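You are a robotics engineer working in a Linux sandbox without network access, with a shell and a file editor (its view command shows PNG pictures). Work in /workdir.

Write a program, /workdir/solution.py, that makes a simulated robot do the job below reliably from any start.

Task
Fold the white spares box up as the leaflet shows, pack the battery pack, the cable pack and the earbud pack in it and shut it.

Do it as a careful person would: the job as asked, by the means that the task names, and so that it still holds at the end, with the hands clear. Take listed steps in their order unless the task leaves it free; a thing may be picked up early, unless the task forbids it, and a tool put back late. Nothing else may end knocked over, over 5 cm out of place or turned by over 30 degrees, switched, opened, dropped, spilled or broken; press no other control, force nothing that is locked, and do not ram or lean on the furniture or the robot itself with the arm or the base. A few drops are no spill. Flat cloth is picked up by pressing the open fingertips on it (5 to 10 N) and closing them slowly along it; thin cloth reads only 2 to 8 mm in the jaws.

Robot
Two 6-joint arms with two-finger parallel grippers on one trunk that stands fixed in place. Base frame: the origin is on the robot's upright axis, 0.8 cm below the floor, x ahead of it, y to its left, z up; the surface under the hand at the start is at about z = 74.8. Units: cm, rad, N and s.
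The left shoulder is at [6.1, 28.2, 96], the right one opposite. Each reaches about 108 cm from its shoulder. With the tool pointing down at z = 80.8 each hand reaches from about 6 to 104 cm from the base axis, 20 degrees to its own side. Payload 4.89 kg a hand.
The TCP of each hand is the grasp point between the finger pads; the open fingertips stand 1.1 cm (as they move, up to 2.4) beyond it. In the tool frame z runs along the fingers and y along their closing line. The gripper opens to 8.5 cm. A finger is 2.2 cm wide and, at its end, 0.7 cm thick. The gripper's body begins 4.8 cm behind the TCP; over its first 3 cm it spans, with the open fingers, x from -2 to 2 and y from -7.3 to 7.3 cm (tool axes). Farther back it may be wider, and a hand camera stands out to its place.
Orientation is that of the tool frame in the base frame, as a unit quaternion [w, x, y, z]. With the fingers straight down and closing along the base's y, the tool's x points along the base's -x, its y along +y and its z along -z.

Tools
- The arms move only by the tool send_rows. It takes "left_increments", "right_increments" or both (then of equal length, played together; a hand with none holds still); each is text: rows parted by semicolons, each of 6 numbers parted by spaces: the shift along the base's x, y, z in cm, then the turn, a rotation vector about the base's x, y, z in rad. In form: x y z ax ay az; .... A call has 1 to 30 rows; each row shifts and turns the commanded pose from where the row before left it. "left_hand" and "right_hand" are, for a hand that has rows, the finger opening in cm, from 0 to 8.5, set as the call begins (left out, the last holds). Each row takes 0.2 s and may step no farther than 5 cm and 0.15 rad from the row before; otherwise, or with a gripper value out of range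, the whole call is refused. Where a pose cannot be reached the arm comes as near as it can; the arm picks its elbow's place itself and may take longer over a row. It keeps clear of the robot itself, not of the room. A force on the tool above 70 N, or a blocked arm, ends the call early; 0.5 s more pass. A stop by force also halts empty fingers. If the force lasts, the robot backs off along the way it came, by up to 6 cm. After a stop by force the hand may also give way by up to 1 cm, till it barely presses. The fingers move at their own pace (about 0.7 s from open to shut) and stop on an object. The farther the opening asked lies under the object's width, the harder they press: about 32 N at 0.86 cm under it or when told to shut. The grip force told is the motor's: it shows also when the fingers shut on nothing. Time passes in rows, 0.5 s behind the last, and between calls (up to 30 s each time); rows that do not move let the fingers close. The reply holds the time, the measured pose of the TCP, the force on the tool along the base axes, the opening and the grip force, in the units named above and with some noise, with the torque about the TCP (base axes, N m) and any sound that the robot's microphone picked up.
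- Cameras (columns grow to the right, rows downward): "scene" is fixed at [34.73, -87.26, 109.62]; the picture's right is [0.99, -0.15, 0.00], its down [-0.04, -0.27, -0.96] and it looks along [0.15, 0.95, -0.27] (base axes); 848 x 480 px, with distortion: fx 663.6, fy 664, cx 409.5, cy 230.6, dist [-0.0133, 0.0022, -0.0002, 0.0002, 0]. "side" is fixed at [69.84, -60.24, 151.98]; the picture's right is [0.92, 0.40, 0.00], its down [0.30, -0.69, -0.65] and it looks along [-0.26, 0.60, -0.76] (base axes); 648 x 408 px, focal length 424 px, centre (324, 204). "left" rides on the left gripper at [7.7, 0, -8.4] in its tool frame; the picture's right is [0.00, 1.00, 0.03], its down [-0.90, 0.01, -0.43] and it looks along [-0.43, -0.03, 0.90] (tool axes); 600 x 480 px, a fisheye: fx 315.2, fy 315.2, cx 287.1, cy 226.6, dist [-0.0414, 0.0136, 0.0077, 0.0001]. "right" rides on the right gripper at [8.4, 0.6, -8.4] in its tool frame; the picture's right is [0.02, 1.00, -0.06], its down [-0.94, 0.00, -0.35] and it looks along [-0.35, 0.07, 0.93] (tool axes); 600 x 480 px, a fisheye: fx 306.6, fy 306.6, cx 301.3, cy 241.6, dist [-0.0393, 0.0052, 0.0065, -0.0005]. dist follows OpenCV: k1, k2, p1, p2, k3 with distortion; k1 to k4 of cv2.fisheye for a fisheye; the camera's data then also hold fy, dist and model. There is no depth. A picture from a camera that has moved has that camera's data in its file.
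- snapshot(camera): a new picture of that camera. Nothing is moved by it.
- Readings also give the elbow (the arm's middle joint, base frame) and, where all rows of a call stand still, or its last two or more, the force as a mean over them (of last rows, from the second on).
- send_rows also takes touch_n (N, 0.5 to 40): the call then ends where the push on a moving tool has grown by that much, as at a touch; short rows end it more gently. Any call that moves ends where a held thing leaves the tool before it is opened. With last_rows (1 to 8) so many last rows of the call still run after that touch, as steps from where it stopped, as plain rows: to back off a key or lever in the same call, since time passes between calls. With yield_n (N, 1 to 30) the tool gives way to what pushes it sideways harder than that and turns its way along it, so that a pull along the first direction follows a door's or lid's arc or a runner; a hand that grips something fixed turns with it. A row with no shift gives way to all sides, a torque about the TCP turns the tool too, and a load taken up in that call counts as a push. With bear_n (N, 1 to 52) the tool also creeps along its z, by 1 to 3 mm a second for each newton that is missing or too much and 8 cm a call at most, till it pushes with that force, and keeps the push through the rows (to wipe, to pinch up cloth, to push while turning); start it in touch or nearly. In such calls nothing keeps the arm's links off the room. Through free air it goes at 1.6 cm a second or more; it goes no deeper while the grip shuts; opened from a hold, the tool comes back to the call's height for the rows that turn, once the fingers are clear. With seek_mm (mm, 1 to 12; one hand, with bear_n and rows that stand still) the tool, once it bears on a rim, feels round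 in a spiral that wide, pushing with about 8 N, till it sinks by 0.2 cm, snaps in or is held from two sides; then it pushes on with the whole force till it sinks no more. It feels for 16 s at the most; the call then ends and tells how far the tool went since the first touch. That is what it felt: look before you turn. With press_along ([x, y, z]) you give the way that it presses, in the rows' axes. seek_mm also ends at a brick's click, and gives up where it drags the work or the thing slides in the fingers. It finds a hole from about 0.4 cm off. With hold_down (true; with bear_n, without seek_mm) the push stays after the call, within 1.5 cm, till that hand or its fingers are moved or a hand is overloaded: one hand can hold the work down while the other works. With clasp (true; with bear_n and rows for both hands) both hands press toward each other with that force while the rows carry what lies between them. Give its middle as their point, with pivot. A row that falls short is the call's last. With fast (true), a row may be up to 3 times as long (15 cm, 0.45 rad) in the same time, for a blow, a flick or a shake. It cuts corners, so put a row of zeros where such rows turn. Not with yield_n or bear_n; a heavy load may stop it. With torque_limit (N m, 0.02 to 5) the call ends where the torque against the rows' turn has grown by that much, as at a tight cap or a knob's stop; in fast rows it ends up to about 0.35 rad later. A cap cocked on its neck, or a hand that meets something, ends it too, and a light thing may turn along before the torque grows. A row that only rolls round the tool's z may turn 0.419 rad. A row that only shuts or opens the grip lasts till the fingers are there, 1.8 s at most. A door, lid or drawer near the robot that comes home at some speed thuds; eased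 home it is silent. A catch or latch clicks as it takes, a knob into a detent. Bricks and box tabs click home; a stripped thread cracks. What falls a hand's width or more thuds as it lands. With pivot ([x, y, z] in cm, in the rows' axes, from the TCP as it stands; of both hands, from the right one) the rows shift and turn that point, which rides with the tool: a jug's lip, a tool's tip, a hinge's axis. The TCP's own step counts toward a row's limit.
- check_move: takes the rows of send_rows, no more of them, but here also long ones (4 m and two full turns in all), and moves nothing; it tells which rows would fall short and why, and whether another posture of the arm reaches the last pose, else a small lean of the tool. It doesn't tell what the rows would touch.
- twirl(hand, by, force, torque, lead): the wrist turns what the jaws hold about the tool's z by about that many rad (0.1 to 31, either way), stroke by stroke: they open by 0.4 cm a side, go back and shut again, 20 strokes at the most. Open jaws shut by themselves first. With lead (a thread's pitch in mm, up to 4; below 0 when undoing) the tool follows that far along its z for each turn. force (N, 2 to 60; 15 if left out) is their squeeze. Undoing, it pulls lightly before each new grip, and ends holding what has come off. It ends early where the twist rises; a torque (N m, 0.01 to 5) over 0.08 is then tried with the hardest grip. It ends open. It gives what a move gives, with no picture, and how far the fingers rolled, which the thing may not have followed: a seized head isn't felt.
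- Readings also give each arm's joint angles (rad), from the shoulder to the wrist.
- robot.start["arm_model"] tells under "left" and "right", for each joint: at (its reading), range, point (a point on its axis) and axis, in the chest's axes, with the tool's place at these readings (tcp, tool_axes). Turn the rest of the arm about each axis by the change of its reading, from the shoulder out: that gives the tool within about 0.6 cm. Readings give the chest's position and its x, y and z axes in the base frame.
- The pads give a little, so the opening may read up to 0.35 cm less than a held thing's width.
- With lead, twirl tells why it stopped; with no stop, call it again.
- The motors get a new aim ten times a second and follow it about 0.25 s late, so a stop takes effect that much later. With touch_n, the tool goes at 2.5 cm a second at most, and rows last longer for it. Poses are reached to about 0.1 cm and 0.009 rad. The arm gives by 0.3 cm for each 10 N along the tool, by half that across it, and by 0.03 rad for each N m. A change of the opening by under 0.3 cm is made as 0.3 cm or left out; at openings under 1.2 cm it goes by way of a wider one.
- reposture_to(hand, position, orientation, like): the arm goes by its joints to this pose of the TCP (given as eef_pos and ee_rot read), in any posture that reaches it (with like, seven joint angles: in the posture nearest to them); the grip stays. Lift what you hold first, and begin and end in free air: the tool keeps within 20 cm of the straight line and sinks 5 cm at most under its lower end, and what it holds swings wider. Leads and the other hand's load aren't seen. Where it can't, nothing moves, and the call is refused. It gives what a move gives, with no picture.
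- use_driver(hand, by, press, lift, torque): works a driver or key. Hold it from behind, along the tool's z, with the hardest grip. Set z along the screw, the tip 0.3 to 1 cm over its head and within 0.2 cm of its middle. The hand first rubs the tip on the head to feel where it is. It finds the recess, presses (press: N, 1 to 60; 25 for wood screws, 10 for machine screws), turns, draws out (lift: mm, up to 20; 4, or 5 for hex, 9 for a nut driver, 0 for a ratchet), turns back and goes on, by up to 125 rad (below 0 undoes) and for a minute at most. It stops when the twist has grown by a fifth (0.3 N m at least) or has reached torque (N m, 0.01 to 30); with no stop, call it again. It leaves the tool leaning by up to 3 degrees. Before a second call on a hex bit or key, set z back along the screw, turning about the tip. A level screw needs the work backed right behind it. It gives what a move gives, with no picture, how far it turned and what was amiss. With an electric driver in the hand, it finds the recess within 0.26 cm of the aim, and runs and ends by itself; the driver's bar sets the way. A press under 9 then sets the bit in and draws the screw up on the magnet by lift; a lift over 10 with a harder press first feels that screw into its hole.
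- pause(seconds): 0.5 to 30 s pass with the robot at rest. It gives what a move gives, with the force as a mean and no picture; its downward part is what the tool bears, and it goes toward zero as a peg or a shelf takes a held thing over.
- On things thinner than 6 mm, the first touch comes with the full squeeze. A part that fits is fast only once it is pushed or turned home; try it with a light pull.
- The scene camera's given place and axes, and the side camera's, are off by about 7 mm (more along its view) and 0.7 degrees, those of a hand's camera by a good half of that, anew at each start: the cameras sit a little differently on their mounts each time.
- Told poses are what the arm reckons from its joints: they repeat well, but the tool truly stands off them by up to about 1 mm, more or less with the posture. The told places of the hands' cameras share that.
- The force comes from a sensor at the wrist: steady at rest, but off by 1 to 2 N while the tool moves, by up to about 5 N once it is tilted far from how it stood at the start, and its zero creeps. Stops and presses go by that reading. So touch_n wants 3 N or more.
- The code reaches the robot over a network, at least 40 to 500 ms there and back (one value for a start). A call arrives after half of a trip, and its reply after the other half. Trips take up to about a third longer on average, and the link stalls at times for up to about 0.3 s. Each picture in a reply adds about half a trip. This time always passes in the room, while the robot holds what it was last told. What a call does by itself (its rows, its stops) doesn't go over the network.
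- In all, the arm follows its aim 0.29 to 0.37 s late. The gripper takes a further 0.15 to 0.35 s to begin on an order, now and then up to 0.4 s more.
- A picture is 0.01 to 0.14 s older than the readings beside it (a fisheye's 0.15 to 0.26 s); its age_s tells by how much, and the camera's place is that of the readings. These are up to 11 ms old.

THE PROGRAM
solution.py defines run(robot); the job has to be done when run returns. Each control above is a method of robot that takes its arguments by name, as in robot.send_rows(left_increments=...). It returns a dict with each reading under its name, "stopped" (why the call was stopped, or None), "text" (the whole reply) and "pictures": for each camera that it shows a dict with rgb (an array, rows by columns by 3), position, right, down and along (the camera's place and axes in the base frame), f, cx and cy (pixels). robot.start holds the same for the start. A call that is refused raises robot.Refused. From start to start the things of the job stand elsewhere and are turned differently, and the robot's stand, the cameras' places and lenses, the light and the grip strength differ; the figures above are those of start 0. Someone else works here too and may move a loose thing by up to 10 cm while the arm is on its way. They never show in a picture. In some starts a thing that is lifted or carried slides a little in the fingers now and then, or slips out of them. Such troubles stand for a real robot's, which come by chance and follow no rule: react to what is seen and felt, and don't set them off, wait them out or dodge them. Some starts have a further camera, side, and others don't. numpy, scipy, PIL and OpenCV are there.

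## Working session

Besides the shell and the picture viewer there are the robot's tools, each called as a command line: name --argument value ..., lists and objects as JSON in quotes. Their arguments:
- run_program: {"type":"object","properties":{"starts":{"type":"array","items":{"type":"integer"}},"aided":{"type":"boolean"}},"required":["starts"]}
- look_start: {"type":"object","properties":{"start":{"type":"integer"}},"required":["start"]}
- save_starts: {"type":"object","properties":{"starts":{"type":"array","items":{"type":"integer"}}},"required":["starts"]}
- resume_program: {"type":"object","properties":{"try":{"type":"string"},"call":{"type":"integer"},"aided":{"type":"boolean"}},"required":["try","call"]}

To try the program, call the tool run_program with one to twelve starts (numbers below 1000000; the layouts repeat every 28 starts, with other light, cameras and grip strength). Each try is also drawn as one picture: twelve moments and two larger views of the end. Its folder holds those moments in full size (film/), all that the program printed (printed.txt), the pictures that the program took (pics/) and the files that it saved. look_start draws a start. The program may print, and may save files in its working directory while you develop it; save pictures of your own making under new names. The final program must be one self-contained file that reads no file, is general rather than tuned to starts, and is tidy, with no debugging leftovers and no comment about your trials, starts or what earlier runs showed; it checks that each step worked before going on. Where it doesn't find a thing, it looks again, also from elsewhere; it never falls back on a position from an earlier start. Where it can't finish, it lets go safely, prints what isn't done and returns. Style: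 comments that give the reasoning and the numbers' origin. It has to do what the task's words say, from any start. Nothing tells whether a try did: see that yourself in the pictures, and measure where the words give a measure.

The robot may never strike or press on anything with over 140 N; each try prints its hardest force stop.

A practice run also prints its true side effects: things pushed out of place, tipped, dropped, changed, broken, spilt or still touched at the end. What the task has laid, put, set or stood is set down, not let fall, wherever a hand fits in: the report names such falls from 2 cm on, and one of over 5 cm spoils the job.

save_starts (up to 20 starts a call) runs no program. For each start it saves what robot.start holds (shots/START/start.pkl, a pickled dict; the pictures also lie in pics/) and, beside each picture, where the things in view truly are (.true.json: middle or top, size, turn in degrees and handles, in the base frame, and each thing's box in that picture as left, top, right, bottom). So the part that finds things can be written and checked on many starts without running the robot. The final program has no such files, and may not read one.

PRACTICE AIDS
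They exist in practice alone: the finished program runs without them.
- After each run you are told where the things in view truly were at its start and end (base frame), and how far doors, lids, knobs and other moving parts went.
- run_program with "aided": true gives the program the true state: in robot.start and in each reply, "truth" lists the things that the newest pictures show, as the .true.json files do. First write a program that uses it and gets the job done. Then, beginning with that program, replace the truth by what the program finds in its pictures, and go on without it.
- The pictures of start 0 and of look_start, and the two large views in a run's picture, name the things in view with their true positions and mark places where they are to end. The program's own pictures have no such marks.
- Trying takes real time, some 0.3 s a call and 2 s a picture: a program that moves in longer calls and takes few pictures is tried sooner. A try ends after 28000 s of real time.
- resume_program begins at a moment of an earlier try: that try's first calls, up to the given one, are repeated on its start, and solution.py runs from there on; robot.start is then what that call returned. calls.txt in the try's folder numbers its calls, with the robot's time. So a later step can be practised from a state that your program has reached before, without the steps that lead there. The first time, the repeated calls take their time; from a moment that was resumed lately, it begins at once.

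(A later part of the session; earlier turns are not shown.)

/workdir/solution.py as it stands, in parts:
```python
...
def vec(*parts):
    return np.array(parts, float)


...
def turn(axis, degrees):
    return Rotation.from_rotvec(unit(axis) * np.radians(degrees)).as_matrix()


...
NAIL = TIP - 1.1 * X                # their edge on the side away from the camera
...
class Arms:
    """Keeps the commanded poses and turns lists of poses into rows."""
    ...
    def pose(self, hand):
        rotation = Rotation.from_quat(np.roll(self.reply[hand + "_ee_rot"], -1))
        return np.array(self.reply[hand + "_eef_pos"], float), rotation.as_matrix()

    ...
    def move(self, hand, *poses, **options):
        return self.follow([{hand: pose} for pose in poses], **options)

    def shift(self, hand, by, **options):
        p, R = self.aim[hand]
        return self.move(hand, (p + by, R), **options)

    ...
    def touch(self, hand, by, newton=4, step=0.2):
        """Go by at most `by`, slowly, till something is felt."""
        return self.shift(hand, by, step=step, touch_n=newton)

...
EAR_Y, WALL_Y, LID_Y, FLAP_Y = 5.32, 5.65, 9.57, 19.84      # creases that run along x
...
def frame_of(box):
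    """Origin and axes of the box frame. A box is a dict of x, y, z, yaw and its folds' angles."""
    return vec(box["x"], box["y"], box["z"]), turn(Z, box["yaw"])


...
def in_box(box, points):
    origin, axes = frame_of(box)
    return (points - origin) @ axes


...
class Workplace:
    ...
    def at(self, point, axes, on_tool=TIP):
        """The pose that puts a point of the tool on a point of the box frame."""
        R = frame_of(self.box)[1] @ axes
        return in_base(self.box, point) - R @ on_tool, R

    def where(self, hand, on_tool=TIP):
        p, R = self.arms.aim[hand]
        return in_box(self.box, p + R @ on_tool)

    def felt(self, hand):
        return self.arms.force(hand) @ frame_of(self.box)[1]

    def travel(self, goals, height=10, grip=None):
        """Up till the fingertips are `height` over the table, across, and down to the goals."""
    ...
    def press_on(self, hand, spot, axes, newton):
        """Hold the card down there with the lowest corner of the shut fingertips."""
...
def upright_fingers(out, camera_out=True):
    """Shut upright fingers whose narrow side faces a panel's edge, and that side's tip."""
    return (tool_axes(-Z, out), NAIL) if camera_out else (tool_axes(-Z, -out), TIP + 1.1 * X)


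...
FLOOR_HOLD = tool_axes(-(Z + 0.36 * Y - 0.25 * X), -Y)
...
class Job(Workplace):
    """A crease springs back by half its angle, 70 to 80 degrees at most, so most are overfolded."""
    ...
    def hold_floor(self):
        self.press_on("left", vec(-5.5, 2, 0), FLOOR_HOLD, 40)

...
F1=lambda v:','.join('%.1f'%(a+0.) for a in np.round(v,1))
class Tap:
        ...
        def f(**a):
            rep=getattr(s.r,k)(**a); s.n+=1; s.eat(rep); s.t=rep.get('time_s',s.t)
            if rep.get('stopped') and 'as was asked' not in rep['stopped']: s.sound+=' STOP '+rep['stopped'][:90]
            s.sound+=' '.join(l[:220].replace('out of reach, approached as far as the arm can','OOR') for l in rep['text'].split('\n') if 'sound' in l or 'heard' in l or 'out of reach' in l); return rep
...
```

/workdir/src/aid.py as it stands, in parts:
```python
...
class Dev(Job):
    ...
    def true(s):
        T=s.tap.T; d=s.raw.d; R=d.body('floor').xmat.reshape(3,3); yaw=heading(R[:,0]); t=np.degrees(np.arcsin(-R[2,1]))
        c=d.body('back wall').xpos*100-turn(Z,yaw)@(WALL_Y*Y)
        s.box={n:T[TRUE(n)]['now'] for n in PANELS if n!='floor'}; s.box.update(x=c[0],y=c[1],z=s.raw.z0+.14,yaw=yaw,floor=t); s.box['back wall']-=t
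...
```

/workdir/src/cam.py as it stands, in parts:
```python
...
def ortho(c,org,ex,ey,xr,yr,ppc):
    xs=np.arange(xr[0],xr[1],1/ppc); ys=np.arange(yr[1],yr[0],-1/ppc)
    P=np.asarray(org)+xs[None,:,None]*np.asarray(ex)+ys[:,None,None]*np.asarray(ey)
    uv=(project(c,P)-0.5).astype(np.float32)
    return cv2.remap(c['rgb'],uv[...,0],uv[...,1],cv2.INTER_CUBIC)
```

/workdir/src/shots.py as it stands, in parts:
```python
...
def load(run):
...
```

```bash
cd /workdir; ./ll runs/033_start1/log.txt 3 99 'hold|pinch'
```

```text
130 miss 0.16  
137 bite r(2.8,-15.0,-0.1) F(1,-9,0) box=0.0,0.0,0.0/-95/0 
140 bite r(3.1,-14.8,-0.1) F(3,-13,0) box=0.1,0.2,0.0/-94/0 
141 peeled r(3.2,-12.7,3.5) F(4,-8,4) wt=44 iw=15 box=0.1,0.3,0.0/-94/0 
142 curl r(3.0,-9.6,3.6) F(1,-6,1) fw=11 wt=85 iw=11 box=0.1,0.4,0.0/-94/0 
146 miss 0.17 fw=1 wt=41 iw=1 box=0.0,0.0,0.0/-94/0 
151 look 0.86 wt~44 err 0.1,0.1,0.0/0.3  
157 grip r(2.9,-9.8,1.5) F(-2,-1,1) w0.27 fw=6 wt=74 iw=10 box=0.0,-0.1,0.0/-94/0 
158 raise r(3.1,-5.4,4.9) F(0,-5,-12) w0.33 lfe=89 ls=82 rs=82 fw=85 wt=31 rfe=89 iw=0 box=0.0,0.1,0.0/-93/0 
159 raise r(3.0,-7.9,4.1) F(-2,6,-10) w0.27 lfe=81 fw=52 wt=46 rfe=81 iw=6 box=0.0,0.0,0.0/-94/0 
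163 miss 0.25 fw=41 wt=42 iw=2 box=0.0,-0.2,0.0/-94/0 
168 look 0.88 fw~43 wt~44 err 0.0,0.1,0.0/0.4  
== 3 raise_front done, call 168, 347 s
174 up r(2.9,-4.9,4.5) F(0,-2,-1) w4.35 lfe=88 fw=83 wt=54 rfe=88 box=0.0,0.0,0.0/-94/0 
183 latch r(3.0,-4.6,0.9) F(0,-3,12) w2.19  
184 latch r(3.0,-4.7,0.9) F(1,1,9) w1.95 wt=89 iw=72 
185 latch r(3.0,-4.9,1.0) F(2,3,8) w1.71 wt=81 iw=84 
191 press l(-5.3,-5.1,4.2) F(-2,1,24) wt=79 iw=102 box=0.0,0.3,0.1/-93/1 
192 open r(2.9,-5.0,1.5) F(-1,0,0) w5.97 wt=88 iw=90 box=0.0,0.3,0.0/-93/0 heard: click, click
195 miss 0.49 box=0.0,0.1,0.0/-92/0 
200 look 0.92 fw~88 err 0.0,0.2,0.0/-0.4  
== 4 roll_inner_wall done, call 200, 406 s
207 miss 0.18  
210 push r(2.0,-6.9,3.0) F(0,-10,2) fw=91 box=0.0,-0.2,0.1/-92/0 
211 tip r(2.1,-4.2,8.0) F(1,-7,4) bw=28 box=0.0,0.5,2.7/-92/28 
212 tip r(2.0,3.0,11.7) F(2,-2,5) bw=68 box=0.0,3.4,5.3/-92/68 
213 tip r(2.1,7.9,11.5) F(1,-2,10) l=2 bw=91 lbe=95 fw=89 box=0.0,5.8,5.8/-92/93 
214 tip r(2.0,-0.9,10.4) F(3,-3,6) l=0 bw=48 lbe=87 fw=91 box=0.0,1.7,4.3/-92/48 
215 rest r(2.0,-3.1,11.4) F(-1,0,-1) bw=42 fw=89 box=0.0,1.3,3.8/-92/42 
218 miss 0.20  
223 look 0.97 f~41 err 0.0,0.0,-0.1/-0.3  
== 5 fold_back_wall done, call 223, 452 s
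232 bite l(-13.9,15.6,-0.1) F(-7,-2,2)  
234 bite l(-13.8,15.4,-0.1) F(-13,-2,0) llw=4 
235 peeled l(-13.4,15.4,1.4) F(-14,-3,2) llw=32 
236 over l(-8.5,15.5,0.8) F(-2,1,3) llw=165 
237 over l(-8.4,15.5,0.5) F(-2,1,2) llw=170 
238 over l(-8.4,15.4,0.4) F(-1,-2,4) llw=172 
239 over l(-8.4,15.5,0.4) F(-3,-1,7)  
240 over l(-8.4,15.5,0.4) F(-4,-2,11)  
241 rest l(-12.0,15.4,1.8) F(0,-1,-1) llw=99 
247 look 0.93 llw~100 err 0.1,0.1,-0.1/-0.3  
248 miss 0.16  
259 bite r(13.8,15.9,-0.2) F(9,-2,1)  
261 bite r(13.8,15.8,-0.1) F(13,-2,-1) rlw=5 
262 peeled r(13.4,15.8,1.4) F(12,-3,2) rlw=34 box=-0.1,1.4,3.8/-92/41 
263 over r(8.5,15.8,0.8) F(2,1,2) rlw=164 
264 over r(8.4,15.8,0.5) F(1,0,2) rlw=170 
265 over r(8.4,15.8,0.4) F(2,0,3) rlw=172 
266 over r(8.4,15.8,0.4) F(4,-1,7)  
267 over r(8.4,15.8,0.4) F(5,-3,11)  
268 rest r(11.9,15.8,1.9) F(-1,1,-1) rlw=99 
271 miss 0.17 box=-0.1,1.3,3.8/-92/41 
276 look 0.93 rlw~102 err 0.0,0.1,-0.1/-0.2  
285 bite r(1.8,24.0,-0.1) F(-2,9,-1)  
287 bite r(2.1,23.9,0.1) F(0,14,0) lf=6 
288 peeled r(2.1,22.7,2.4) F(-1,9,2) lf=56 
289 over r(2.1,20.6,2.2) F(0,6,2) lf=101 
290 rest r(2.1,23.5,0.3) F(0,1,-1) lf=51 
296 look 0.98 lf~45 err 0.0,0.0,-0.1/-0.3  
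299 grip r(10.3,2.9,5.0) F(-1,-1,0) w0.27 box=0.2,1.3,3.8/-92/41 
300 down r(10.3,0.2,2.0) F(0,1,-1) w0.27 bw=40 box=0.1,-0.1,0.1/-92/0 
304 miss 0.16 box=0.1,-0.1,0.0/-92/0 
309 look 0.94 bw~32 l~12 err 0.1,0.1,0.0/-0.3  
== 6 fold_lid_leaves done, call 309, 615 s
317 picked l(-23.1,-2.1,4.9) F(1,0,-2) w4.23  
321 over l(-6.3,0.1,4.9) F(0,0,-1) w4.23 bat=-6.3,0.2,5.4/0/0 
325 placed l(-6.3,0.1,5.6) F(1,1,-1) w4.92 box=-0.3,-0.1,0.0/-92/0 bat=-6.5,0.2,1.0/0/0 
330 look 0.93 bw~32 l~12 err 0.0,0.1,0.0/-0.3 bat=-6.2,0.3,1.0/0/0 
338 picked l(-33.8,13.4,4.9) F(0,1,-2) w4.32  
339 miss 0.17  
344 over l(0.1,0.1,4.9) F(0,0,-1) w4.32 cab=0.0,0.4,5.3/-1/0 
348 placed l(0.0,0.2,5.7) F(0,1,-1) w5.01 cab=0.0,0.4,0.9/-1/0 
350 miss 0.20  
355 look 0.94 bw~33 l~11 err 0.0,0.1,0.0/-0.3  
363 picked r(29.4,11.2,4.9) F(0,0,-2) w4.35  
367 over r(6.3,0.3,5.0) F(0,0,-1) w4.35 ear=6.3,0.4,5.4/0/0 
371 placed r(6.3,0.2,5.6) F(0,0,-2) w5.07 box=0.4,-0.1,0.0/-92/0 bat=-5.9,0.3,1.0/0/0 cab=0.1,0.4,0.9/0/0 ear=6.6,0.4,1.0/0/0 
373 miss 0.15  
378 look 0.92 bw~32 l~12 err 0.0,0.1,0.0/-0.1 bat=-6.3,0.3,1.0/0/0 cab=-0.3,0.4,0.9/0/0 ear=6.2,0.4,1.0/0/0 
== 7 pack_all done, call 378, 733 s
384 up r(0.0,2.9,13.0) F(-1,0,-1) w6.03 l=6 bw=85 lbe=89 box=0.0,-0.1,0.1/-92/0 cab=-0.2,0.3,1.0/0/0 ear=6.3,0.3,1.1/0/0 
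385 lid r(0.0,-2.1,11.6) F(-1,0,1) w6.03 l=38 bw=91 box=0.0,-0.1,0.0/-92/0 bat=-6.2,0.2,1.0/0/0 ear=6.3,0.3,1.0/0/0 
386 tuck r(0.0,-1.1,11.1) F(-3,-2,1) w4.08 lf=55 cab=-0.2,0.3,0.9/0/0 
387 tuck r(0.0,-1.2,10.8) F(-2,-1,2) w3.69 lf=66 
391 tuck r(0.0,-1.9,9.9) F(-1,0,1) w3.69 rbe=90 l=46 lf=70 box=0.0,-0.2,0.0/-92/0 bat=-6.3,0.2,1.0/0/0 
392 tuck r(0.0,-2.5,8.8) F(0,-1,2) w3.72 l=53 lf=74 cab=-0.3,0.3,0.9/0/0 ear=6.2,0.3,1.0/0/0 
393 tuck r(0.0,-2.9,7.5) F(0,-3,2) w3.36 l=61 lf=88 box=0.0,-0.1,0.0/-92/0 
394 tuck r(0.1,-3.0,6.2) F(1,-4,1) w3.00 l=70 bw=89 lf=102 cab=-0.2,0.3,0.9/1/0 ear=6.3,0.4,1.0/0/0 
395 tuck r(0.1,-3.3,5.1) F(2,-3,2) w3.00 l=77 lf=100 bat=-6.3,0.1,1.0/0/0 
396 let r(0.1,-4.1,5.3) F(0,2,-1) w2.97 l=80 bw=85 lf=90 box=0.0,-0.6,0.0/-92/0 bat=-6.2,-0.2,1.0/0/0 cab=-0.2,-0.1,0.9/0/0 ear=6.3,-0.1,1.0/0/0 
400 press r(0.0,-2.1,3.9) F(0,0,2) rlw=97 l=94 bw=87 lf=86 llw=97 bat=-6.3,-0.2,1.0/0/0 
406 look 0.95 bw~83 l~95 err 0.0,0.1,0.0/-0.2 bat=-6.3,0.3,1.0/0/0 cab=-0.2,0.4,0.9/0/0 ear=6.3,0.4,1.0/0/0 
== 8 shut done, call 406, 796 s
```

View /workdir/runs/033_start1/film.png

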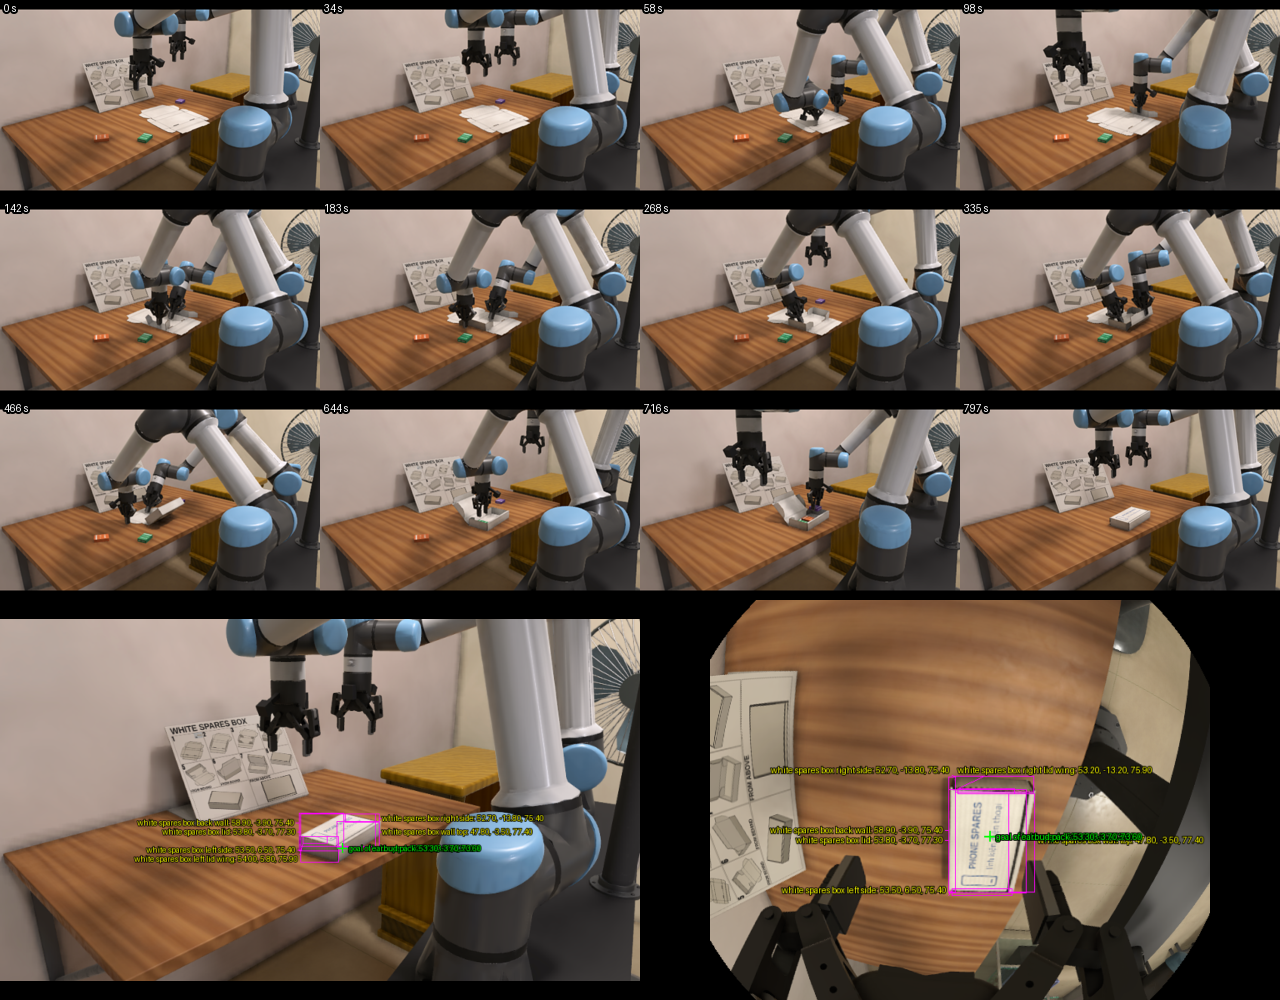

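```bash
cd /workdir; ./mk runs/033_start5/state2.pkl 4; cat >> solution.py <<'E'
_move=Arms.move
def run0(robot):
    pass
_peel=Job.peel
def peel(self,hand,*a,**k):
    arms=self.arms
    def mv(h,*poses,**o):
        if len(poses)>5:
            for p in poses:
                r=_move(arms,h,p,**o); T=self.tap.T
                P,R=arms.pose(h); q=in_box(self.box,P+R@NAIL); c=self.where(h,NAIL)
                self.f.write('  cmd %.2f %.2f %.2f is %.2f %.2f %.2f F %s  %.1f %.1f %.1f\n'%(*c,*q,F1(self.felt(h)),T['front wall']['now'],T['wall top']['now'],T['inner wall']['now']))
            return r
        return _move(arms,h,*poses,**o)
    arms.move=mv
    try: return _peel(self,hand,*a,**k)
    finally: del arms.move
Job.peel=peel
def rf(self):
    self.hold_floor(); self.peel("right", 3*X - LID_Y * Y, -Y, 4.38, 55)
Job.raise_front=rf
E
```

```text
(no output)
```

resume_program --try "033_start5" --call 139 --aided true

```text
start 5: the program ran to its end; ended at 367 s after 58 calls; force stops 0; side effects: order box is still touched; order box inner is still touched; picture: runs/034_start5/film.png
truly, at the start (base frame, cm): white spares box middle [38.8, 21.9, 74.4], turned -78.0 degrees; battery pack middle [41.5, 45.0, 75.0], turned -172.0 degrees; white spares box inside top [39.0, 21.9, 74.5], turned -78.0 degrees; cable pack middle [43.8, -31.4, 75.1], turned -137.0 degrees; earbud pack middle [50.0, 40.6, 75.1], turned -168.0 degrees; white spares box right back ear middle [48.6, 11.6, 74.4], turned to 0.0 degrees (shut 90.0, open 0.0); white spares box right side middle [41.3, 10.0, 74.4], turned to 0.0 degrees (shut 90.0, open 0.0); white spares box right lid wing middle [55.7, 14.0, 74.4], turned to 0.0 degrees (shut 90.0,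 open 0.0); white spares box right front ear middle [33.7, 8.5, 74.4], turned to 0.0 degrees (shut 90.0, open 0.0); white spares box left back ear middle [43.8, 35.2, 74.4], turned to 0.0 degrees (shut 90.0, open 0.0); leaflet middle [73.8, -2.5, 87.5], turned -100.0 degrees; white spares box left side middle [36.4, 33.7, 74.4], turned to 0.0 degrees (shut 90.0, open 0.0); white spares box back wall middle [46.3, 23.4, 74.4], turned to -0.0 degrees (shut 90.0, open 0.0); white spares box left lid wing middle [51.2, 35.8, 74.4], turned to 0.0 degrees (shut 90.0, open 0.0); white spares box lid middle [53.2, 24.8, 74.4], turned to -0.0 degrees (shut 90.0, open 0.0); white spares box front wall middle [31.3, 20.3, 74.4], turned to -0.0 degrees (shut 90.0, open 0.0)
truly, at the end (base frame, cm): white spares box middle [41.3, 11.7, 74.4], turned -101.0 degrees; battery pack middle [41.5, 45.0, 75.0], turned -172.0 degrees; white spares box inside top [41.4, 11.7, 74.5], turned -101.0 degrees; cable pack middle [43.8, -31.4, 75.1], turned -137.0 degrees; earbud pack middle [53.0, 45.9, 75.1], turned -168.0 degrees; white spares box left back ear middle [48.2, 18.7, 76.5], turned to 85.8 degrees (shut 90.0, open 0.0); white spares box inner wall middle [30.5, 13.7, 77.0], turned to 14.5 degrees (shut 90.0, open 0.0); white spares box left side middle [43.2, 21.9, 76.3], turned to 83.4 degrees (shut 90.0, open 0.0); white spares box wall top middle [31.6, 13.5, 75.1], turned to 39.0 degrees (shut 90.0, open 0.0); white spares box left front ear middle [37.1, 20.6, 76.6], turned to 80.1 degrees (shut 90.0, open 0.0); white spares box front wall middle [33.8, 13.1, 74.6], turned to 6.9 degrees (shut 90.0, open 0.0); white spares box back wall middle [48.8, 10.3, 74.4], turned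 to 0.0 degrees (shut 90.0, open 0.0); white spares box right front ear middle [34.2, 4.9, 76.5], turned to 80.1 degrees (shut 90.0, open 0.0); white spares box right back ear middle [45.1, 2.7, 76.5], turned to 87.3 degrees (shut 90.0, open 0.0); white spares box lid middle [55.7, 9.0, 74.4], turned to -0.0 degrees (shut 90.0, open 0.0); white spares box left lid wing middle [58.0, 19.9, 74.4], turned to 0.0 degrees (shut 90.0, open 0.0)
truly, parts that move: white spares box right back ear turns from 90 (shut) to 0 (open) degrees: 0 at the start, -78.9 to 168.7 on the way, 87.3 at the end; white spares box right side turns from 90 (shut) to 0 (open) degrees: 0 at the start, 0 to 160.9 on the way, 84.1 at the end; white spares box right lid wing turns from 90 (shut) to 0 (open) degrees: 0 at the start, 0 to 0 on the way, 0 at the end; white spares box right front ear turns from 90 (shut) to 0 (open) degrees: 0 at the start, -78.9 to 155.7 on the way, 80.1 at the end; white spares box left back ear turns from 90 (shut) to 0 (open) degrees: 0 at the start, -78.9 to 166.5 on the way, 85.8 at the end; white spares box left side turns from 90 (shut) to 0 (open) degrees: 0 at the start, 0 to 161.1 on the way, 83.4 at the end; white spares box back wall turns from 90 (shut) to 0 (open) degrees: -0 at the start, -0 to -0 on the way, 0 at the end; white spares box left lid wing turns from 90 (shut) to 0 (open) degrees: 0 at the start, 0 to 0 on the way, 0 at the end
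```

```bash
cd /workdir; cat runs/034_start5/log.txt | cut -c1-110
```

```text
149 bite r(2.9,-15.0,0.0) F(1,-10,3) O(-1,-4,40) ls=84 rbe=87 lbe=86 rs=84 lfe=80 rfe=80 box=0.0,0.0,0.0/-102/
  cmd 3.00 -13.61 -0.02 is 3.04 -13.89 -0.01 F 0.5,-9.9,0.4  -0.0 -0.0 0.0
  cmd 3.00 -13.61 0.07 is 3.03 -13.57 0.18 F 0.8,-2.9,4.5  -0.0 -0.0 0.0
  cmd 3.00 -13.61 0.15 is 2.95 -13.53 0.26 F 0.9,1.2,2.4  -0.0 -0.0 0.0
  cmd 3.00 -13.61 0.15 is 2.95 -13.53 0.26 F -0.4,1.3,2.4  -0.0 -0.0 0.0
  cmd 3.00 -13.56 0.15 is 2.98 -13.52 0.22 F 0.7,-1.8,3.1  -0.0 -0.0 0.0
  cmd 3.00 -13.56 0.15 is 2.98 -13.46 0.21 F -0.6,-1.1,3.6  -0.0 -0.0 0.0
  cmd 3.00 -13.61 0.15 is 2.99 -13.51 0.24 F -1.9,-0.2,2.7  -0.0 -0.0 0.0
  cmd 3.00 -13.56 0.10 is 3.02 -13.48 0.18 F 1.4,-0.7,3.2  -0.0 -0.0 0.0
  cmd 3.00 -13.51 0.05 is 3.03 -13.46 0.14 F 0.2,-2.2,5.4  -0.0 -0.0 0.0
165 bite r(3.1,-13.0,0.2) F(0,-2,3) O(0,-2,39) box=0.0,0.1,0.0/-102/0 
  cmd 3.00 -11.65 0.11 is 3.05 -11.64 0.13 F 0.8,-2.3,2.8  -0.0 -0.0 0.0
  cmd 3.00 -11.57 0.77 is 3.07 -11.55 0.69 F 0.6,-0.2,-0.5  -0.0 -0.0 0.0
  cmd 3.00 -11.39 1.41 is 3.06 -11.37 1.31 F 0.8,-0.4,0.1  -0.0 -0.0 0.0
  cmd 3.00 -11.11 2.01 is 2.98 -11.09 1.97 F 0.5,-0.8,0.2  -0.0 -0.0 0.0
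  cmd 3.00 -10.75 2.57 is 3.06 -10.72 2.51 F 0.7,-0.8,0.0  -0.0 -0.0 0.0
  cmd 3.00 -10.31 3.07 is 3.08 -10.27 3.01 F 0.7,-0.6,-0.4  -0.0 -0.0 0.0
  cmd 3.00 -9.79 3.49 is 3.06 -9.75 3.43 F 0.4,-0.6,-0.1  -0.0 -0.0 0.0
172 peeled r(3.0,-10.8,3.4) F(0,-1,0) O(0,-2,40)  
178 bite r(2.9,-14.9,-0.1) F(1,-10,1) O(0,-1,39)  
  cmd 3.00 -13.55 -0.03 is 3.08 -13.78 -0.07 F 0.6,-9.6,0.0  0.7 0.1 0.0
  cmd 3.00 -13.55 0.06 is 3.06 -13.76 0.01 F 1.6,-8.7,0.4  1.1 0.3 0.1
  cmd 3.00 -13.55 0.14 is 3.04 -13.74 0.01 F 0.8,-7.7,0.0  1.4 0.5 0.3
  cmd 3.00 -13.55 0.14 is 3.05 -13.73 0.01 F 0.9,-7.5,-0.1  1.4 0.5 0.3
  cmd 3.00 -13.50 0.14 is 3.07 -13.69 0.10 F 3.2,-7.5,-0.3  1.7 0.6 0.3
  cmd 3.00 -13.50 0.14 is 3.08 -13.68 0.08 F 1.4,-7.2,0.2  1.5 0.6 0.3
  cmd 3.00 -13.55 0.14 is 3.08 -13.70 0.05 F 2.2,-8.7,-0.2  1.4 0.6 0.3
  cmd 3.00 -13.50 0.09 is 3.08 -13.70 0.06 F 2.6,-7.5,0.1  1.8 0.6 0.3
  cmd 3.00 -13.45 0.04 is 3.10 -13.63 -0.07 F 4.3,-8.2,-0.4  1.6 0.6 0.3
190 bite r(3.2,-14.6,0.0) F(4,-15,1) O(0,3,37) fw=2 box=0.0,0.3,0.0/-101/0 
  cmd 3.00 -13.09 0.10 is 3.17 -13.51 -0.07 F 5.5,-13.9,0.7  1.6 0.6 0.3
  cmd 3.00 -13.00 0.76 is 3.19 -13.42 0.62 F 4.2,-13.7,0.4  4.4 2.9 2.2
  cmd 3.00 -12.82 1.40 is 3.16 -13.28 1.34 F 4.5,-13.9,1.6  6.0 6.4 5.6
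  cmd 3.00 -12.55 2.00 is 3.20 -13.00 2.00 F 6.7,-16.3,3.0  6.4 11.0 10.2
  cmd 3.00 -12.18 2.56 is 3.15 -12.58 2.59 F 6.6,-16.6,5.0  5.4 18.9 14.5
  cmd 3.00 -11.74 3.06 is 2.98 -11.95 3.11 F 2.9,-10.3,3.7  4.9 32.3 14.5
  cmd 3.00 -11.22 3.48 is 2.95 -11.38 3.53 F 1.1,-7.6,3.1  6.9 38.9 14.5
197 peeled r(2.9,-12.5,3.5) F(1,-8,3) O(-1,6,40) fw=7 wt=39 iw=14 box=0.0,0.5,0.0/-101/0 
== 3 rf done, call 197, 367 s
```

```bash
cd /workdir; ./mk runs/033_start5/state2.pkl 4; cat >> solution.py <<'E'
def rf(self):
    arms=self.arms; h='right'; out=-Y; axes,nail=upright_fingers(out)
    self.press_on("left", vec(-1.5, 3, 0), FLOOR_HOLD, 40)
    def st(tag):
        P,R=arms.pose(h); q=in_box(self.box,P+R@NAIL); c=self.where(h,NAIL); rv=np.degrees(Rotation.from_matrix(R@arms.aim[h][1].T).as_rotvec())@frame_of(self.box)[1]
        self.f.write('%s cmd %.2f %.2f is %.2f %.2f F %s rot %s fw %.1f\n'%(tag,*c[1:],*q[1:],F1(self.felt(h)),F1(rv),self.tap.T['front wall']['now']))
    for x,yaw,pre in ((3,8,.03),(0,8,.03),(0,-8,.03),(0,8,-.08)):
        self.f.write('# %s\n'%((x,yaw,pre),))
        A=turn(Z,-yaw)@axes; b=vec(x,-14.65,0)
        self.travel({h:self.at(b+2.5*Z,A,nail)},height=2,grip=0) if x==0 else self.travel({h:self.at(b+2.5*Z,A,nail)},grip=0)
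        arms.move(h,self.at(b+.5*Z,A,nail)); t=arms.touch(h,-1.1*Z,step=.15); st('touch%d'%t)
        arms.shift(h,pre*Z); st('pre'); p=self.where(h,nail)
        for d in (.6,.9,1.05,1.2):
            arms.move(h,self.at(p+d*Y,A,nail),step=.2); st(' ')
        arms.move(h,self.at(p+.3*Z,A,nail),step=.3)
Job.raise_front=rf
E
```

```text
(no output)
```

resume_program --try "033_start5" --call 139 --aided true

```text
start 5: the program ran to its end; ended at 347 s after 45 calls; force stops 0; side effects: order box is still touched; picture: runs/035_start5/film.png
truly, at the start (base frame, cm): white spares box middle [38.8, 21.9, 74.4], turned -78.0 degrees; battery pack middle [41.5, 45.0, 75.0], turned -172.0 degrees; white spares box inside top [39.0, 21.9, 74.5], turned -78.0 degrees; cable pack middle [43.8, -31.4, 75.1], turned -137.0 degrees; earbud pack middle [50.0, 40.6, 75.1], turned -168.0 degrees; white spares box right back ear middle [48.6, 11.6, 74.4], turned to 0.0 degrees (shut 90.0, open 0.0); white spares box right side middle [41.3, 10.0, 74.4], turned to 0.0 degrees (shut 90.0, open 0.0); white spares box right lid wing middle [55.7, 14.0, 74.4], turned to 0.0 degrees (shut 90.0, open 0.0); white spares box right front ear middle [33.7, 8.5, 74.4], turned to 0.0 degrees (shut 90.0, open 0.0); white spares box left back ear middle [43.8, 35.2, 74.4], turned to 0.0 degrees (shut 90.0, open 0.0); leaflet middle [73.8, -2.5, 87.5], turned -100.0 degrees; white spares box left side middle [36.4, 33.7, 74.4], turned to 0.0 degrees (shut 90.0, open 0.0); white spares box back wall middle [46.3, 23.4, 74.4], turned to -0.0 degrees (shut 90.0, open 0.0); white spares box left lid wing middle [51.2, 35.8, 74.4], turned to 0.0 degrees (shut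 90.0, open 0.0); white spares box lid middle [53.2, 24.8, 74.4], turned to -0.0 degrees (shut 90.0, open 0.0); white spares box front wall middle [31.3, 20.3, 74.4], turned to -0.0 degrees (shut 90.0, open 0.0)
truly, at the end (base frame, cm): white spares box middle [41.0, 11.7, 74.4], turned -102.0 degrees; battery pack middle [41.5, 45.0, 75.0], turned -172.0 degrees; white spares box inside top [41.1, 11.7, 74.5], turned -102.0 degrees; cable pack middle [43.8, -31.4, 75.1], turned -137.0 degrees; earbud pack middle [53.0, 45.9, 75.1], turned -168.0 degrees; white spares box inner wall middle [29.1, 14.3, 74.5], turned to 0.0 degrees (shut 90.0, open 0.0); white spares box back wall middle [48.4, 10.1, 74.4], turned to 0.0 degrees (shut 90.0, open 0.0); white spares box wall top middle [31.3, 13.8, 74.5], turned to 0.2 degrees (shut 90.0, open 0.0); white spares box left back ear middle [48.1, 18.6, 76.5], turned to 85.8 degrees (shut 90.0, open 0.0); white spares box front wall middle [33.5, 13.3, 74.4], turned to 1.2 degrees (shut 90.0, open 0.0); white spares box left side middle [43.2, 21.9, 76.3], turned to 83.4 degrees (shut 90.0, open 0.0); white spares box right back ear middle [44.6, 2.6, 76.5], turned to 87.3 degrees (shut 90.0, open 0.0); white spares box left front ear middle [37.0, 20.8, 76.6], turned to 80.1 degrees (shut 90.0, open 0.0); white spares box lid middle [55.4, 8.6, 74.4], turned to -0.0 degrees (shut 90.0, open 0.0); white spares box right side middle [38.8, 1.6, 76.3], turned to 84.1 degrees (shut 90.0, open 0.0); white spares box right front ear middle [33.7, 5.1, 76.5], turned to 80.2 degrees (shut 90.0, open 0.0)
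truly, parts that move: white spares box right back ear turns from 90 (shut) to 0 (open) degrees: 0 at the start, 0 to 87.3 on the way, 87.3 at the end; white spares box right side turns from 90 (shut) to 0 (open) degrees: 0 at the start, 0 to 84.1 on the way, 84.1 at the end; white spares box right lid wing turns from 90 (shut) to 0 (open) degrees: 0 at the start, 0 to 0 on the way, 0 at the end; white spares box right front ear turns from 90 (shut) to 0 (open) degrees: 0 at the start, 0 to 80.2 on the way, 80.2 at the end; white spares box left back ear turns from 90 (shut) to 0 (open) degrees: 0 at the start, 0 to 85.8 on the way, 85.8 at the end; white spares box left side turns from 90 (shut) to 0 (open) degrees: 0 at the start, 0 to 83.5 on the way, 83.4 at the end; white spares box back wall turns from 90 (shut) to 0 (open) degrees: -0 at the start, -0 to -0 on the way, 0 at the end; white spares box left lid wing turns from 90 (shut) to 0 (open) degrees: 0 at the start, 0 to 0 on the way, 0 at the end
```

```bash
cd /workdir; cat runs/035_start5/log.txt | cut -c1-110
```

```text
# (3, 8, 0.03)
touch1 cmd -14.65 -0.13 is -14.58 -0.13 F 0.5,-0.4,0.3 rot 0.1,-0.6,-0.1 fw 0.0
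pre cmd -14.65 -0.10 is -14.57 -0.11 F 0.5,-0.2,0.6 rot 0.1,-0.6,-0.1 fw 0.0
  cmd -14.05 -0.10 is -14.02 -0.09 F 1.3,-2.5,0.8 rot 0.0,-0.5,0.0 fw 0.0
  cmd -13.75 -0.10 is -13.98 -0.09 F 1.6,-10.1,3.4 rot -0.3,-0.5,0.1 fw -0.0
  cmd -13.60 -0.10 is -13.92 -0.08 F 2.5,-13.0,3.6 rot -0.4,-0.5,0.1 fw -0.0
  cmd -13.45 -0.10 is -13.88 -0.08 F 3.5,-15.5,4.4 rot -0.7,-0.5,0.1 fw -0.0
# (0, 8, 0.03)
touch1 cmd -14.65 -0.12 is -14.60 -0.12 F 0.5,0.1,0.7 rot 0.1,-0.6,-0.1 fw 0.7
pre cmd -14.65 -0.09 is -14.60 -0.11 F 0.9,0.2,0.6 rot 0.1,-0.5,-0.1 fw 0.7
  cmd -14.05 -0.09 is -13.96 -0.12 F 1.7,-1.9,3.3 rot 0.0,-0.5,-0.1 fw 0.7
  cmd -13.75 -0.09 is -13.88 -0.12 F 2.6,-6.9,0.4 rot -0.3,-0.6,0.0 fw 0.7
  cmd -13.60 -0.09 is -13.86 -0.13 F 0.5,-10.4,0.8 rot -0.4,-0.6,0.0 fw 0.7
  cmd -13.45 -0.09 is -13.81 -0.14 F 1.2,-13.3,1.1 rot -0.6,-0.5,0.1 fw 0.7
# (0, -8, 0.03)
touch1 cmd -14.65 -0.14 is -14.53 -0.14 F 0.3,-0.4,0.5 rot 0.3,-0.3,-0.4 fw 1.2
pre cmd -14.65 -0.11 is -14.53 -0.14 F 0.3,-0.8,0.4 rot 0.3,-0.3,-0.4 fw 1.2
  cmd -14.05 -0.11 is -13.90 -0.08 F 0.7,-0.5,0.5 rot 0.3,-0.3,-0.4 fw 1.2
  cmd -13.75 -0.11 is -13.83 -0.09 F 0.1,-7.2,0.5 rot -0.3,-0.4,-0.4 fw 1.1
  cmd -13.60 -0.11 is -13.80 -0.10 F 1.2,-10.2,0.7 rot -0.4,-0.3,-0.4 fw 1.0
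  cmd -13.45 -0.11 is -13.78 -0.15 F 1.2,-13.4,0.9 rot -0.6,-0.3,-0.4 fw 0.7
# (0, 8, -0.08)
174 miss 0.20 ls=84 rbe=87 lbe=86 rs=84 lfe=80 rfe=80 box=0.1,0.2,0.0/-102/0 
touch1 cmd -14.65 -0.15 is -14.70 -0.15 F 0.7,-0.1,0.5 rot 0.0,0.1,0.0 fw 1.2
pre cmd -14.65 -0.23 is -14.67 -0.15 F 1.2,-1.0,2.4 rot 0.0,0.1,0.0 fw 1.2
  cmd -14.05 -0.23 is -14.07 -0.12 F 0.9,-1.8,3.1 rot -0.1,0.1,0.0 fw 1.2
  cmd -13.75 -0.23 is -13.86 -0.15 F 1.9,-2.9,3.1 rot -0.1,0.1,0.0 fw 1.2
  cmd -13.60 -0.23 is -13.83 -0.15 F 1.8,-5.3,3.5 rot -0.2,0.1,0.0 fw 1.2
  cmd -13.45 -0.23 is -13.78 -0.15 F 0.2,-11.2,3.7 rot -0.5,0.1,0.1 fw 1.2
== 3 rf done, call 184, 347 s
```

```bash
cd /workdir; ./ll runs/033_start10/log.txt 0 99 'hold|pinch|miss|over|tuck|ear [lr]|bite|latch' | cut -c1-120
```

```text
17 survey e(6.1,87.0) c(-0.3,-0.1) b(-0.1,-0.1) box=0.0,-0.1,0.0/87/0 
== 0 survey done, call 17, 32 s
19 goal [67, 0, -88] lack 0.0 8.9  
35 aside battery pack  
42 look 1.00  err 0.0,0.1,0.0/0.7  
57 peeled r(-14.4,-0.1,1.9) F(-11,0,3) ls=35 box=0.1,-0.1,0.0/87/0 
61 rest r(-12.7,-0.1,2.5) F(0,0,0) lbe=-40 ls=90 lfe=-40 
69 look 0.90 ls~88 err 0.0,0.1,0.0/0.8  
73 grip r(-10.2,0.0,1.3) F(0,1,0) w0.28 box=0.0,0.0,0.0/88/0 
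74 slid r(-10.3,0.1,1.4) F(0,0,0) w0.28 box=-0.2,0.1,0.0/0/0 
82 look 0.89  err 0.0,0.0,0.0/0.3  
86 grip l(-10.2,0.0,1.3) F(-1,0,0) w0.28  
87 slid l(-10.2,0.1,1.3) F(1,-1,0) w0.28 box=0.0,0.3,0.0/-88/0 
93 look 0.88  err 0.1,0.0,0.0/0.0  
108 peeled r(14.3,-0.1,1.9) F(12,-1,2) rs=35 box=-0.2,0.0,0.0/-88/0 
112 rest r(12.7,-0.2,2.6) F(0,0,0) rbe=-40 rs=90 rfe=-40 
118 look 0.81 rs~88 err 0.1,0.0,0.0/0.2  
== 1 raise_sides done, call 118, 248 s
142 look 0.86 ls~86 lfe~80 lbe~88 err 0.1,0.0,0.0/0.2  
162 look 0.92 rs~88 rfe~82 rbe~90 err 0.1,0.0,0.0/0.3 rbe=90 
== 2 fold_ears done, call 162, 373 s
175 peeled r(3.1,-12.7,3.5) F(1,-7,2) fw=6 wt=40 iw=14 box=-0.1,0.4,0.0/-87/0 
176 curl r(3.1,-9.4,3.5) F(-1,-5,1) fw=12 wt=89 iw=10 
185 look 0.95 wt~47 err 0.1,0.0,0.0/0.5  
193 grip r(3.0,-9.7,1.3) F(0,2,0) w0.31 fw=5 wt=74 iw=10 
194 raise r(3.1,-5.4,4.8) F(4,-5,-8) w0.28 ls=84 lfe=89 rfe=89 fw=86 wt=31 iw=-1 box=0.1,0.2,0.0/-86/0 
195 raise r(3.0,-7.9,4.0) F(0,6,-6) w0.28 lfe=82 rfe=82 fw=51 wt=47 iw=5 box=-0.1,0.1,0.0/-87/0 
204 look 0.95 fw~41 wt~50 err 0.0,0.0,0.0/0.7  
== 3 raise_front done, call 204, 472 s
210 up r(3.0,-4.9,4.5) F(0,-4,0) w4.31 lfe=88 rfe=88 fw=81 wt=56 
229 press l(-5.4,-4.9,4.1) F(0,2,25) wt=81 iw=100 box=-0.1,0.2,0.0/-86/0 heard: click, click
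230 open r(3.0,-5.1,1.6) F(1,0,0) w6.01 wt=88 iw=90 box=-0.1,0.2,0.0/-86/1 
238 look 0.90 fw~87 err 0.1,0.0,0.0/-0.1  
== 4 roll_inner_wall done, call 238, 543 s
240 goal [62, 0, -102] lack 1.1 1.1  
244 look 0.90  err 0.1,0.0,0.0/-0.0  
248 grip r(10.2,0.1,1.3) F(0,0,0) w0.28 box=0.0,0.0,0.0/-85/0 
249 slid r(10.2,0.1,1.3) F(0,1,0) w0.28 box=0.1,-0.1,0.0/-102/0 
255 look 0.85  err 0.1,0.1,0.0/0.1  
261 push r(1.9,-6.9,3.0) F(1,-12,4) fw=91 
262 tip r(2.0,-4.1,8.1) F(1,-8,4) rfe=91 bw=28 box=-0.1,0.6,2.6/-102/28 
263 tip r(1.9,3.1,11.7) F(1,-2,4) bw=68 box=-0.1,3.5,5.2/-102/68 
264 tip r(1.9,8.0,11.5) F(0,-2,8) lbe=91 bw=91 fw=89 box=-0.1,5.8,5.7/-102/92 
265 tip r(1.9,-0.9,10.5) F(0,-2,6) bw=48 fw=91 box=-0.2,1.8,4.2/-102/48 
266 rest r(2.0,-3.1,11.5) F(0,1,0) bw=42 fw=89 box=-0.1,1.4,3.8/-102/42 
272 look 0.89 f~41 err 0.0,0.0,-0.1/0.1 lbe=87 
== 5 fold_back_wall done, call 272, 623 s
286 peeled l(-13.5,15.2,1.4) F(-12,-3,3) llw=35 
292 rest l(-12.0,15.2,1.8) F(0,-1,0) llw=101 
300 look 0.88 llw~102 err 0.0,0.0,0.0/0.0  
314 peeled r(13.4,16.0,1.3) F(15,-4,3) rlw=33 
320 rest r(11.8,16.1,1.9) F(-1,1,0) rlw=101 
326 look 0.86 rlw~98 err 0.1,-0.1,0.0/0.1  
339 peeled r(2.1,22.8,2.4) F(1,9,2) lf=55 
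341 rest r(2.1,23.5,0.4) F(0,0,0) lf=53 
349 look 0.87 lf~51 err 0.0,0.0,0.0/0.1  
354 grip r(10.2,2.9,5.0) F(0,0,0) w0.28 box=0.0,1.5,3.7/-102/42 
355 down r(10.2,0.4,2.0) F(0,0,0) w0.28 bw=40 box=0.0,0.1,0.1/-102/1 
362 look 0.91 bw~33 l~10 err 0.1,0.0,0.0/0.4  
== 6 fold_lid_leaves done, call 362, 816 s
370 picked l(-24.8,-1.7,5.0) F(1,-1,0) w4.80  
378 placed l(-6.0,0.2,5.8) F(1,-1,0) w5.49 box=-0.2,0.0,0.0/-102/0 bat=-5.9,0.4,0.9/0/0 
383 look 0.89 bw~32 l~11 err 0.1,0.0,0.0/0.3 bat=-5.9,0.3,0.9/0/0 
395 picked l(-27.8,20.5,4.9) F(1,-1,0) w4.37  
403 placed l(0.1,0.1,5.6) F(0,-1,0) w5.08 bat=-6.3,0.2,0.9/1/0 cab=0.1,0.2,0.9/0/0 
408 look 0.89 bw~32 l~11 err 0.0,0.0,0.0/0.2 bat=-6.2,0.2,0.9/1/0 
431 picked r(24.4,15.4,4.8) F(-1,1,-1) w4.53  
439 placed r(6.1,0.1,5.6) F(-1,0,-1) w5.24 box=0.3,0.1,0.0/-102/0 bat=-5.9,0.3,0.9/0/0 cab=-0.1,0.2,0.9/2/0 ear=6.4,0.2,
444 look 0.88 bw~32 l~12 err 0.0,0.0,0.0/0.2 bat=-6.2,0.3,0.9/0/0 cab=-0.3,0.2,0.9/2/0 ear=6.1,0.2,0.9/0/0 
== 7 pack_all done, call 444, 972 s
450 up r(-0.1,2.8,13.0) F(0,2,0) w6.04 lbe=89 bw=86 l=6 
451 lid r(-0.1,-2.2,11.7) F(-1,2,1) w6.08 bw=91 l=39 
462 let r(-0.1,-4.2,5.4) F(0,1,0) w2.91 bw=85 l=80 lf=90 box=-0.1,-0.7,0.0/-102/0 bat=-6.3,-0.4,0.9/0/0 cab=-0.3,-0.5,0.
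466 press r(-0.1,-2.0,4.1) F(-1,-1,2) llw=99 rlw=99 bw=87 l=93 lf=86 
472 look 0.87 bw~86 l~72 err 0.1,0.0,0.0/0.1 bat=-6.3,0.3,0.9/0/0 cab=-0.4,0.1,0.9/2/0 ear=6.0,0.2,0.9/0/0 
== 8 shut done, call 472, 1042 s
```

```bash
cd /workdir; cat src/cam.py src/shots.py; ls shots/3 shots/3/pics; python3 - <<'E'
import json
d=json.load(open('shots/3/pics/000_scene.true.json'))
print([t for t in (d if isinstance(d,list) else d['things']) if 'leaflet' in t['name']])
E
ls v | head -50; cat runs/033_start10/printed.txt runs/033_start1/printed.txt
```

```text
import numpy as np, cv2, json
from PIL import Image
def load(path):
    c=json.load(open(path+'.json')); c={k:(np.array(v,float) if isinstance(v,list) else v) for k,v in c.items()}
    c['rgb']=np.array(Image.open(path+'.png').convert('RGB')); return c
def project(c,P):
    d=np.asarray(P,float)-c['position']
    x,y,z=d@c['right'],d@c['down'],d@c['along']
    k=c.get('dist')
    if c.get('model')=='fisheye':
        r=np.hypot(x,y)+1e-9; t=np.arctan2(r,z); t2=t*t
        s=t*(1+t2*(k[0]+t2*(k[1]+t2*(k[2]+t2*k[3]))))/r
        u,v=x*s,y*s
    else:
        z=np.maximum(z,1e-3); u,v=x/z,y/z
        if k is not None:
            r2=u*u+v*v; s=1+r2*(k[0]+r2*(k[1]+r2*k[4]))
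            u,v=u*s+2*k[2]*u*v+k[3]*(r2+2*u*u), v*s+k[2]*(r2+2*v*v)+2*k[3]*u*v
    return np.stack([c['cx']+c['f']*u,c['cy']+c.get('fy',c['f'])*v],-1)
def ortho(c,org,ex,ey,xr,yr,ppc):
    xs=np.arange(xr[0],xr[1],1/ppc); ys=np.arange(yr[1],yr[0],-1/ppc)
    P=np.asarray(org)+xs[None,:,None]*np.asarray(ex)+ys[:,None,None]*np.asarray(ey)
    uv=(project(c,P)-0.5).astype(np.float32)
    return cv2.remap(c['rgb'],uv[...,0],uv[...,1],cv2.INTER_CUBIC)
"""helpers to replay the pictures of a dev run offline"""
import pickle,glob,sys
exec(''.join(open('/workdir/src/%s.py'%n).read() for n in ('motion','model','see','table','place')))
TRUE=lambda n:{'flap':'lid flap'}.get(n,n.replace('wing','lid wing'))
def load(run):
    d=glob.glob('/workdir/runs/%s*'%run)[0]; S=pickle.load(open(d+'/shots.pkl','rb'))
    F=sorted(f for f in glob.glob(d+'/pics/*.png') if f.endswith(('left.png','right.png')))[-len(S):]; out=[]
    for (n,hand,pic,tool,op,mount,box,T),f in zip(S,F):
        assert hand in f
        v=View(hand,{**pic,'rgb':cv2.imread(f)[...,::-1]},tool,op,mount); v.n,v.box,v.T,v.file=n,box,T,f
        b=T.get('white spares box')
        if b:
            t={k:T[TRUE(k)]['now'] if TRUE(k) in T else box.get(k,0) for k in PANELS if k!='floor'}
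            c=np.array(b['centre'])-turn(Z,b['yaw'])@(WALL_Y*(Y+swing(-Y,Z,b['tilt'])))
            t.update(x=c[0],y=c[1],z=box['z'],yaw=b['yaw'],floor=b['tilt']); t['back wall']-=b['tilt']; v.true=t
        out.append(v)
    return out
def overlay(v,box,k=2,edges=True,pad=15):
    px=v.project(card_rims(box)); lo=np.maximum(px.min((0,1))-pad,0).astype(int); hi=(px.max((0,1))+pad).astype(int)
    im=cv2.resize(np.ascontiguousarray(v.picture['rgb'][lo[1]:hi[1],lo[0]:hi[0],::-1]),None,fx=k,fy=k,interpolation=cv2.INTER_CUBIC)
    if edges:
        which,nor,found,clear=find_edges(v,box,4)
        for p,n,f,c in zip(px[which],nor,found,clear):
            cv2.circle(im,tuple(((p-lo+.5)*k).astype(int)),1,(0,160,0) if c and abs((p-f)@n)<2 else (0,0,255),-1)
    return im
def sheet(ims,cols=2,path='/workdir/v/a.png'):
    h,w=np.max([i.shape[:2] for i in ims],0); ims=[cv2.copyMakeBorder(i,0,h-i.shape[0],0,w-i.shape[1],0) for i in ims]; cols=min(cols,len(ims)); ims+=[ims[0]*0]*(-len(ims)%cols)
    cv2.imwrite(path,np.vstack([np.hstack(ims[i:i+cols]) for i in range(0,len(ims),cols)]))
shots/3:
pics
start.pkl

shots/3/pics:
000_left.json
000_left.png
000_left.true.json
000_right.json
000_right.png
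000_right.true.json
000_scene.json
000_scene.png
000_scene.true.json
000_side.json
000_side.png
000_side.true.json
[]
a.png
b.png
leaf.png
o1
side0.png
side1.png
```

```bash
cd /workdir; python3 - <<'E'
import json,glob,sys,numpy as np,cv2
sys.path.insert(0,'src'); from cam import *
ims=[]
for s in range(28):
    best=None
    for cam in ('left','right','side','scene'):
        try: d=json.load(open('shots/%d/pics/000_%s.true.json'%(s,cam)))
        except: continue
        for t in (d if isinstance(d,list) else d['things']):
            if 'leaflet' in t['name']: best=t
    if not best: print(s,'none',end=';'); continue
    if not ims: print(best)
    y=np.radians(best['yaw']); ex=np.array([np.cos(y),np.sin(y),0]); n=np.array([-ex[1],ex[0],0]); ey=np.array([0,0,1])*np.cos(.35)+n*np.sin(.35)
    cs=[]
    for cam in ('left','right','side','scene'):
        try: c=load('shots/%d/pics/000_%s'%(s,cam))
        except: continue
        im=ortho(c,best['centre'],ex,ey,(-21,21),(-15,15),5); d=c['position']-best['centre']; r=np.linalg.norm(d)
        cs.append(((im.max(2)>20).mean()**4*c['f']/r*max(0,d@np.cross(ex,ey)/r),im))
    ims.append(max(cs,key=lambda a:a[0])[1])
ims+=[ims[0]*0]*(-len(ims)%6)
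cv2.imwrite('v/a.png',np.vstack([np.hstack(ims[i:i+6]) for i in range(0,len(ims),6)])[...,::-1])
E
```

```text
{'name': 'leaflet', 'centre': [81.0, -5.9, 88.1], 'size': [42.0, 19.3, 26.5], 'yaw': -81.0, 'tilt': 0, 'foot_top_z': [74.8, 101.3], 'box': [514, 105, 838, 387]}
1 none;3 none;4 none;8 none;9 none;10 none;15 none;16 none;17 none;19 none;
```

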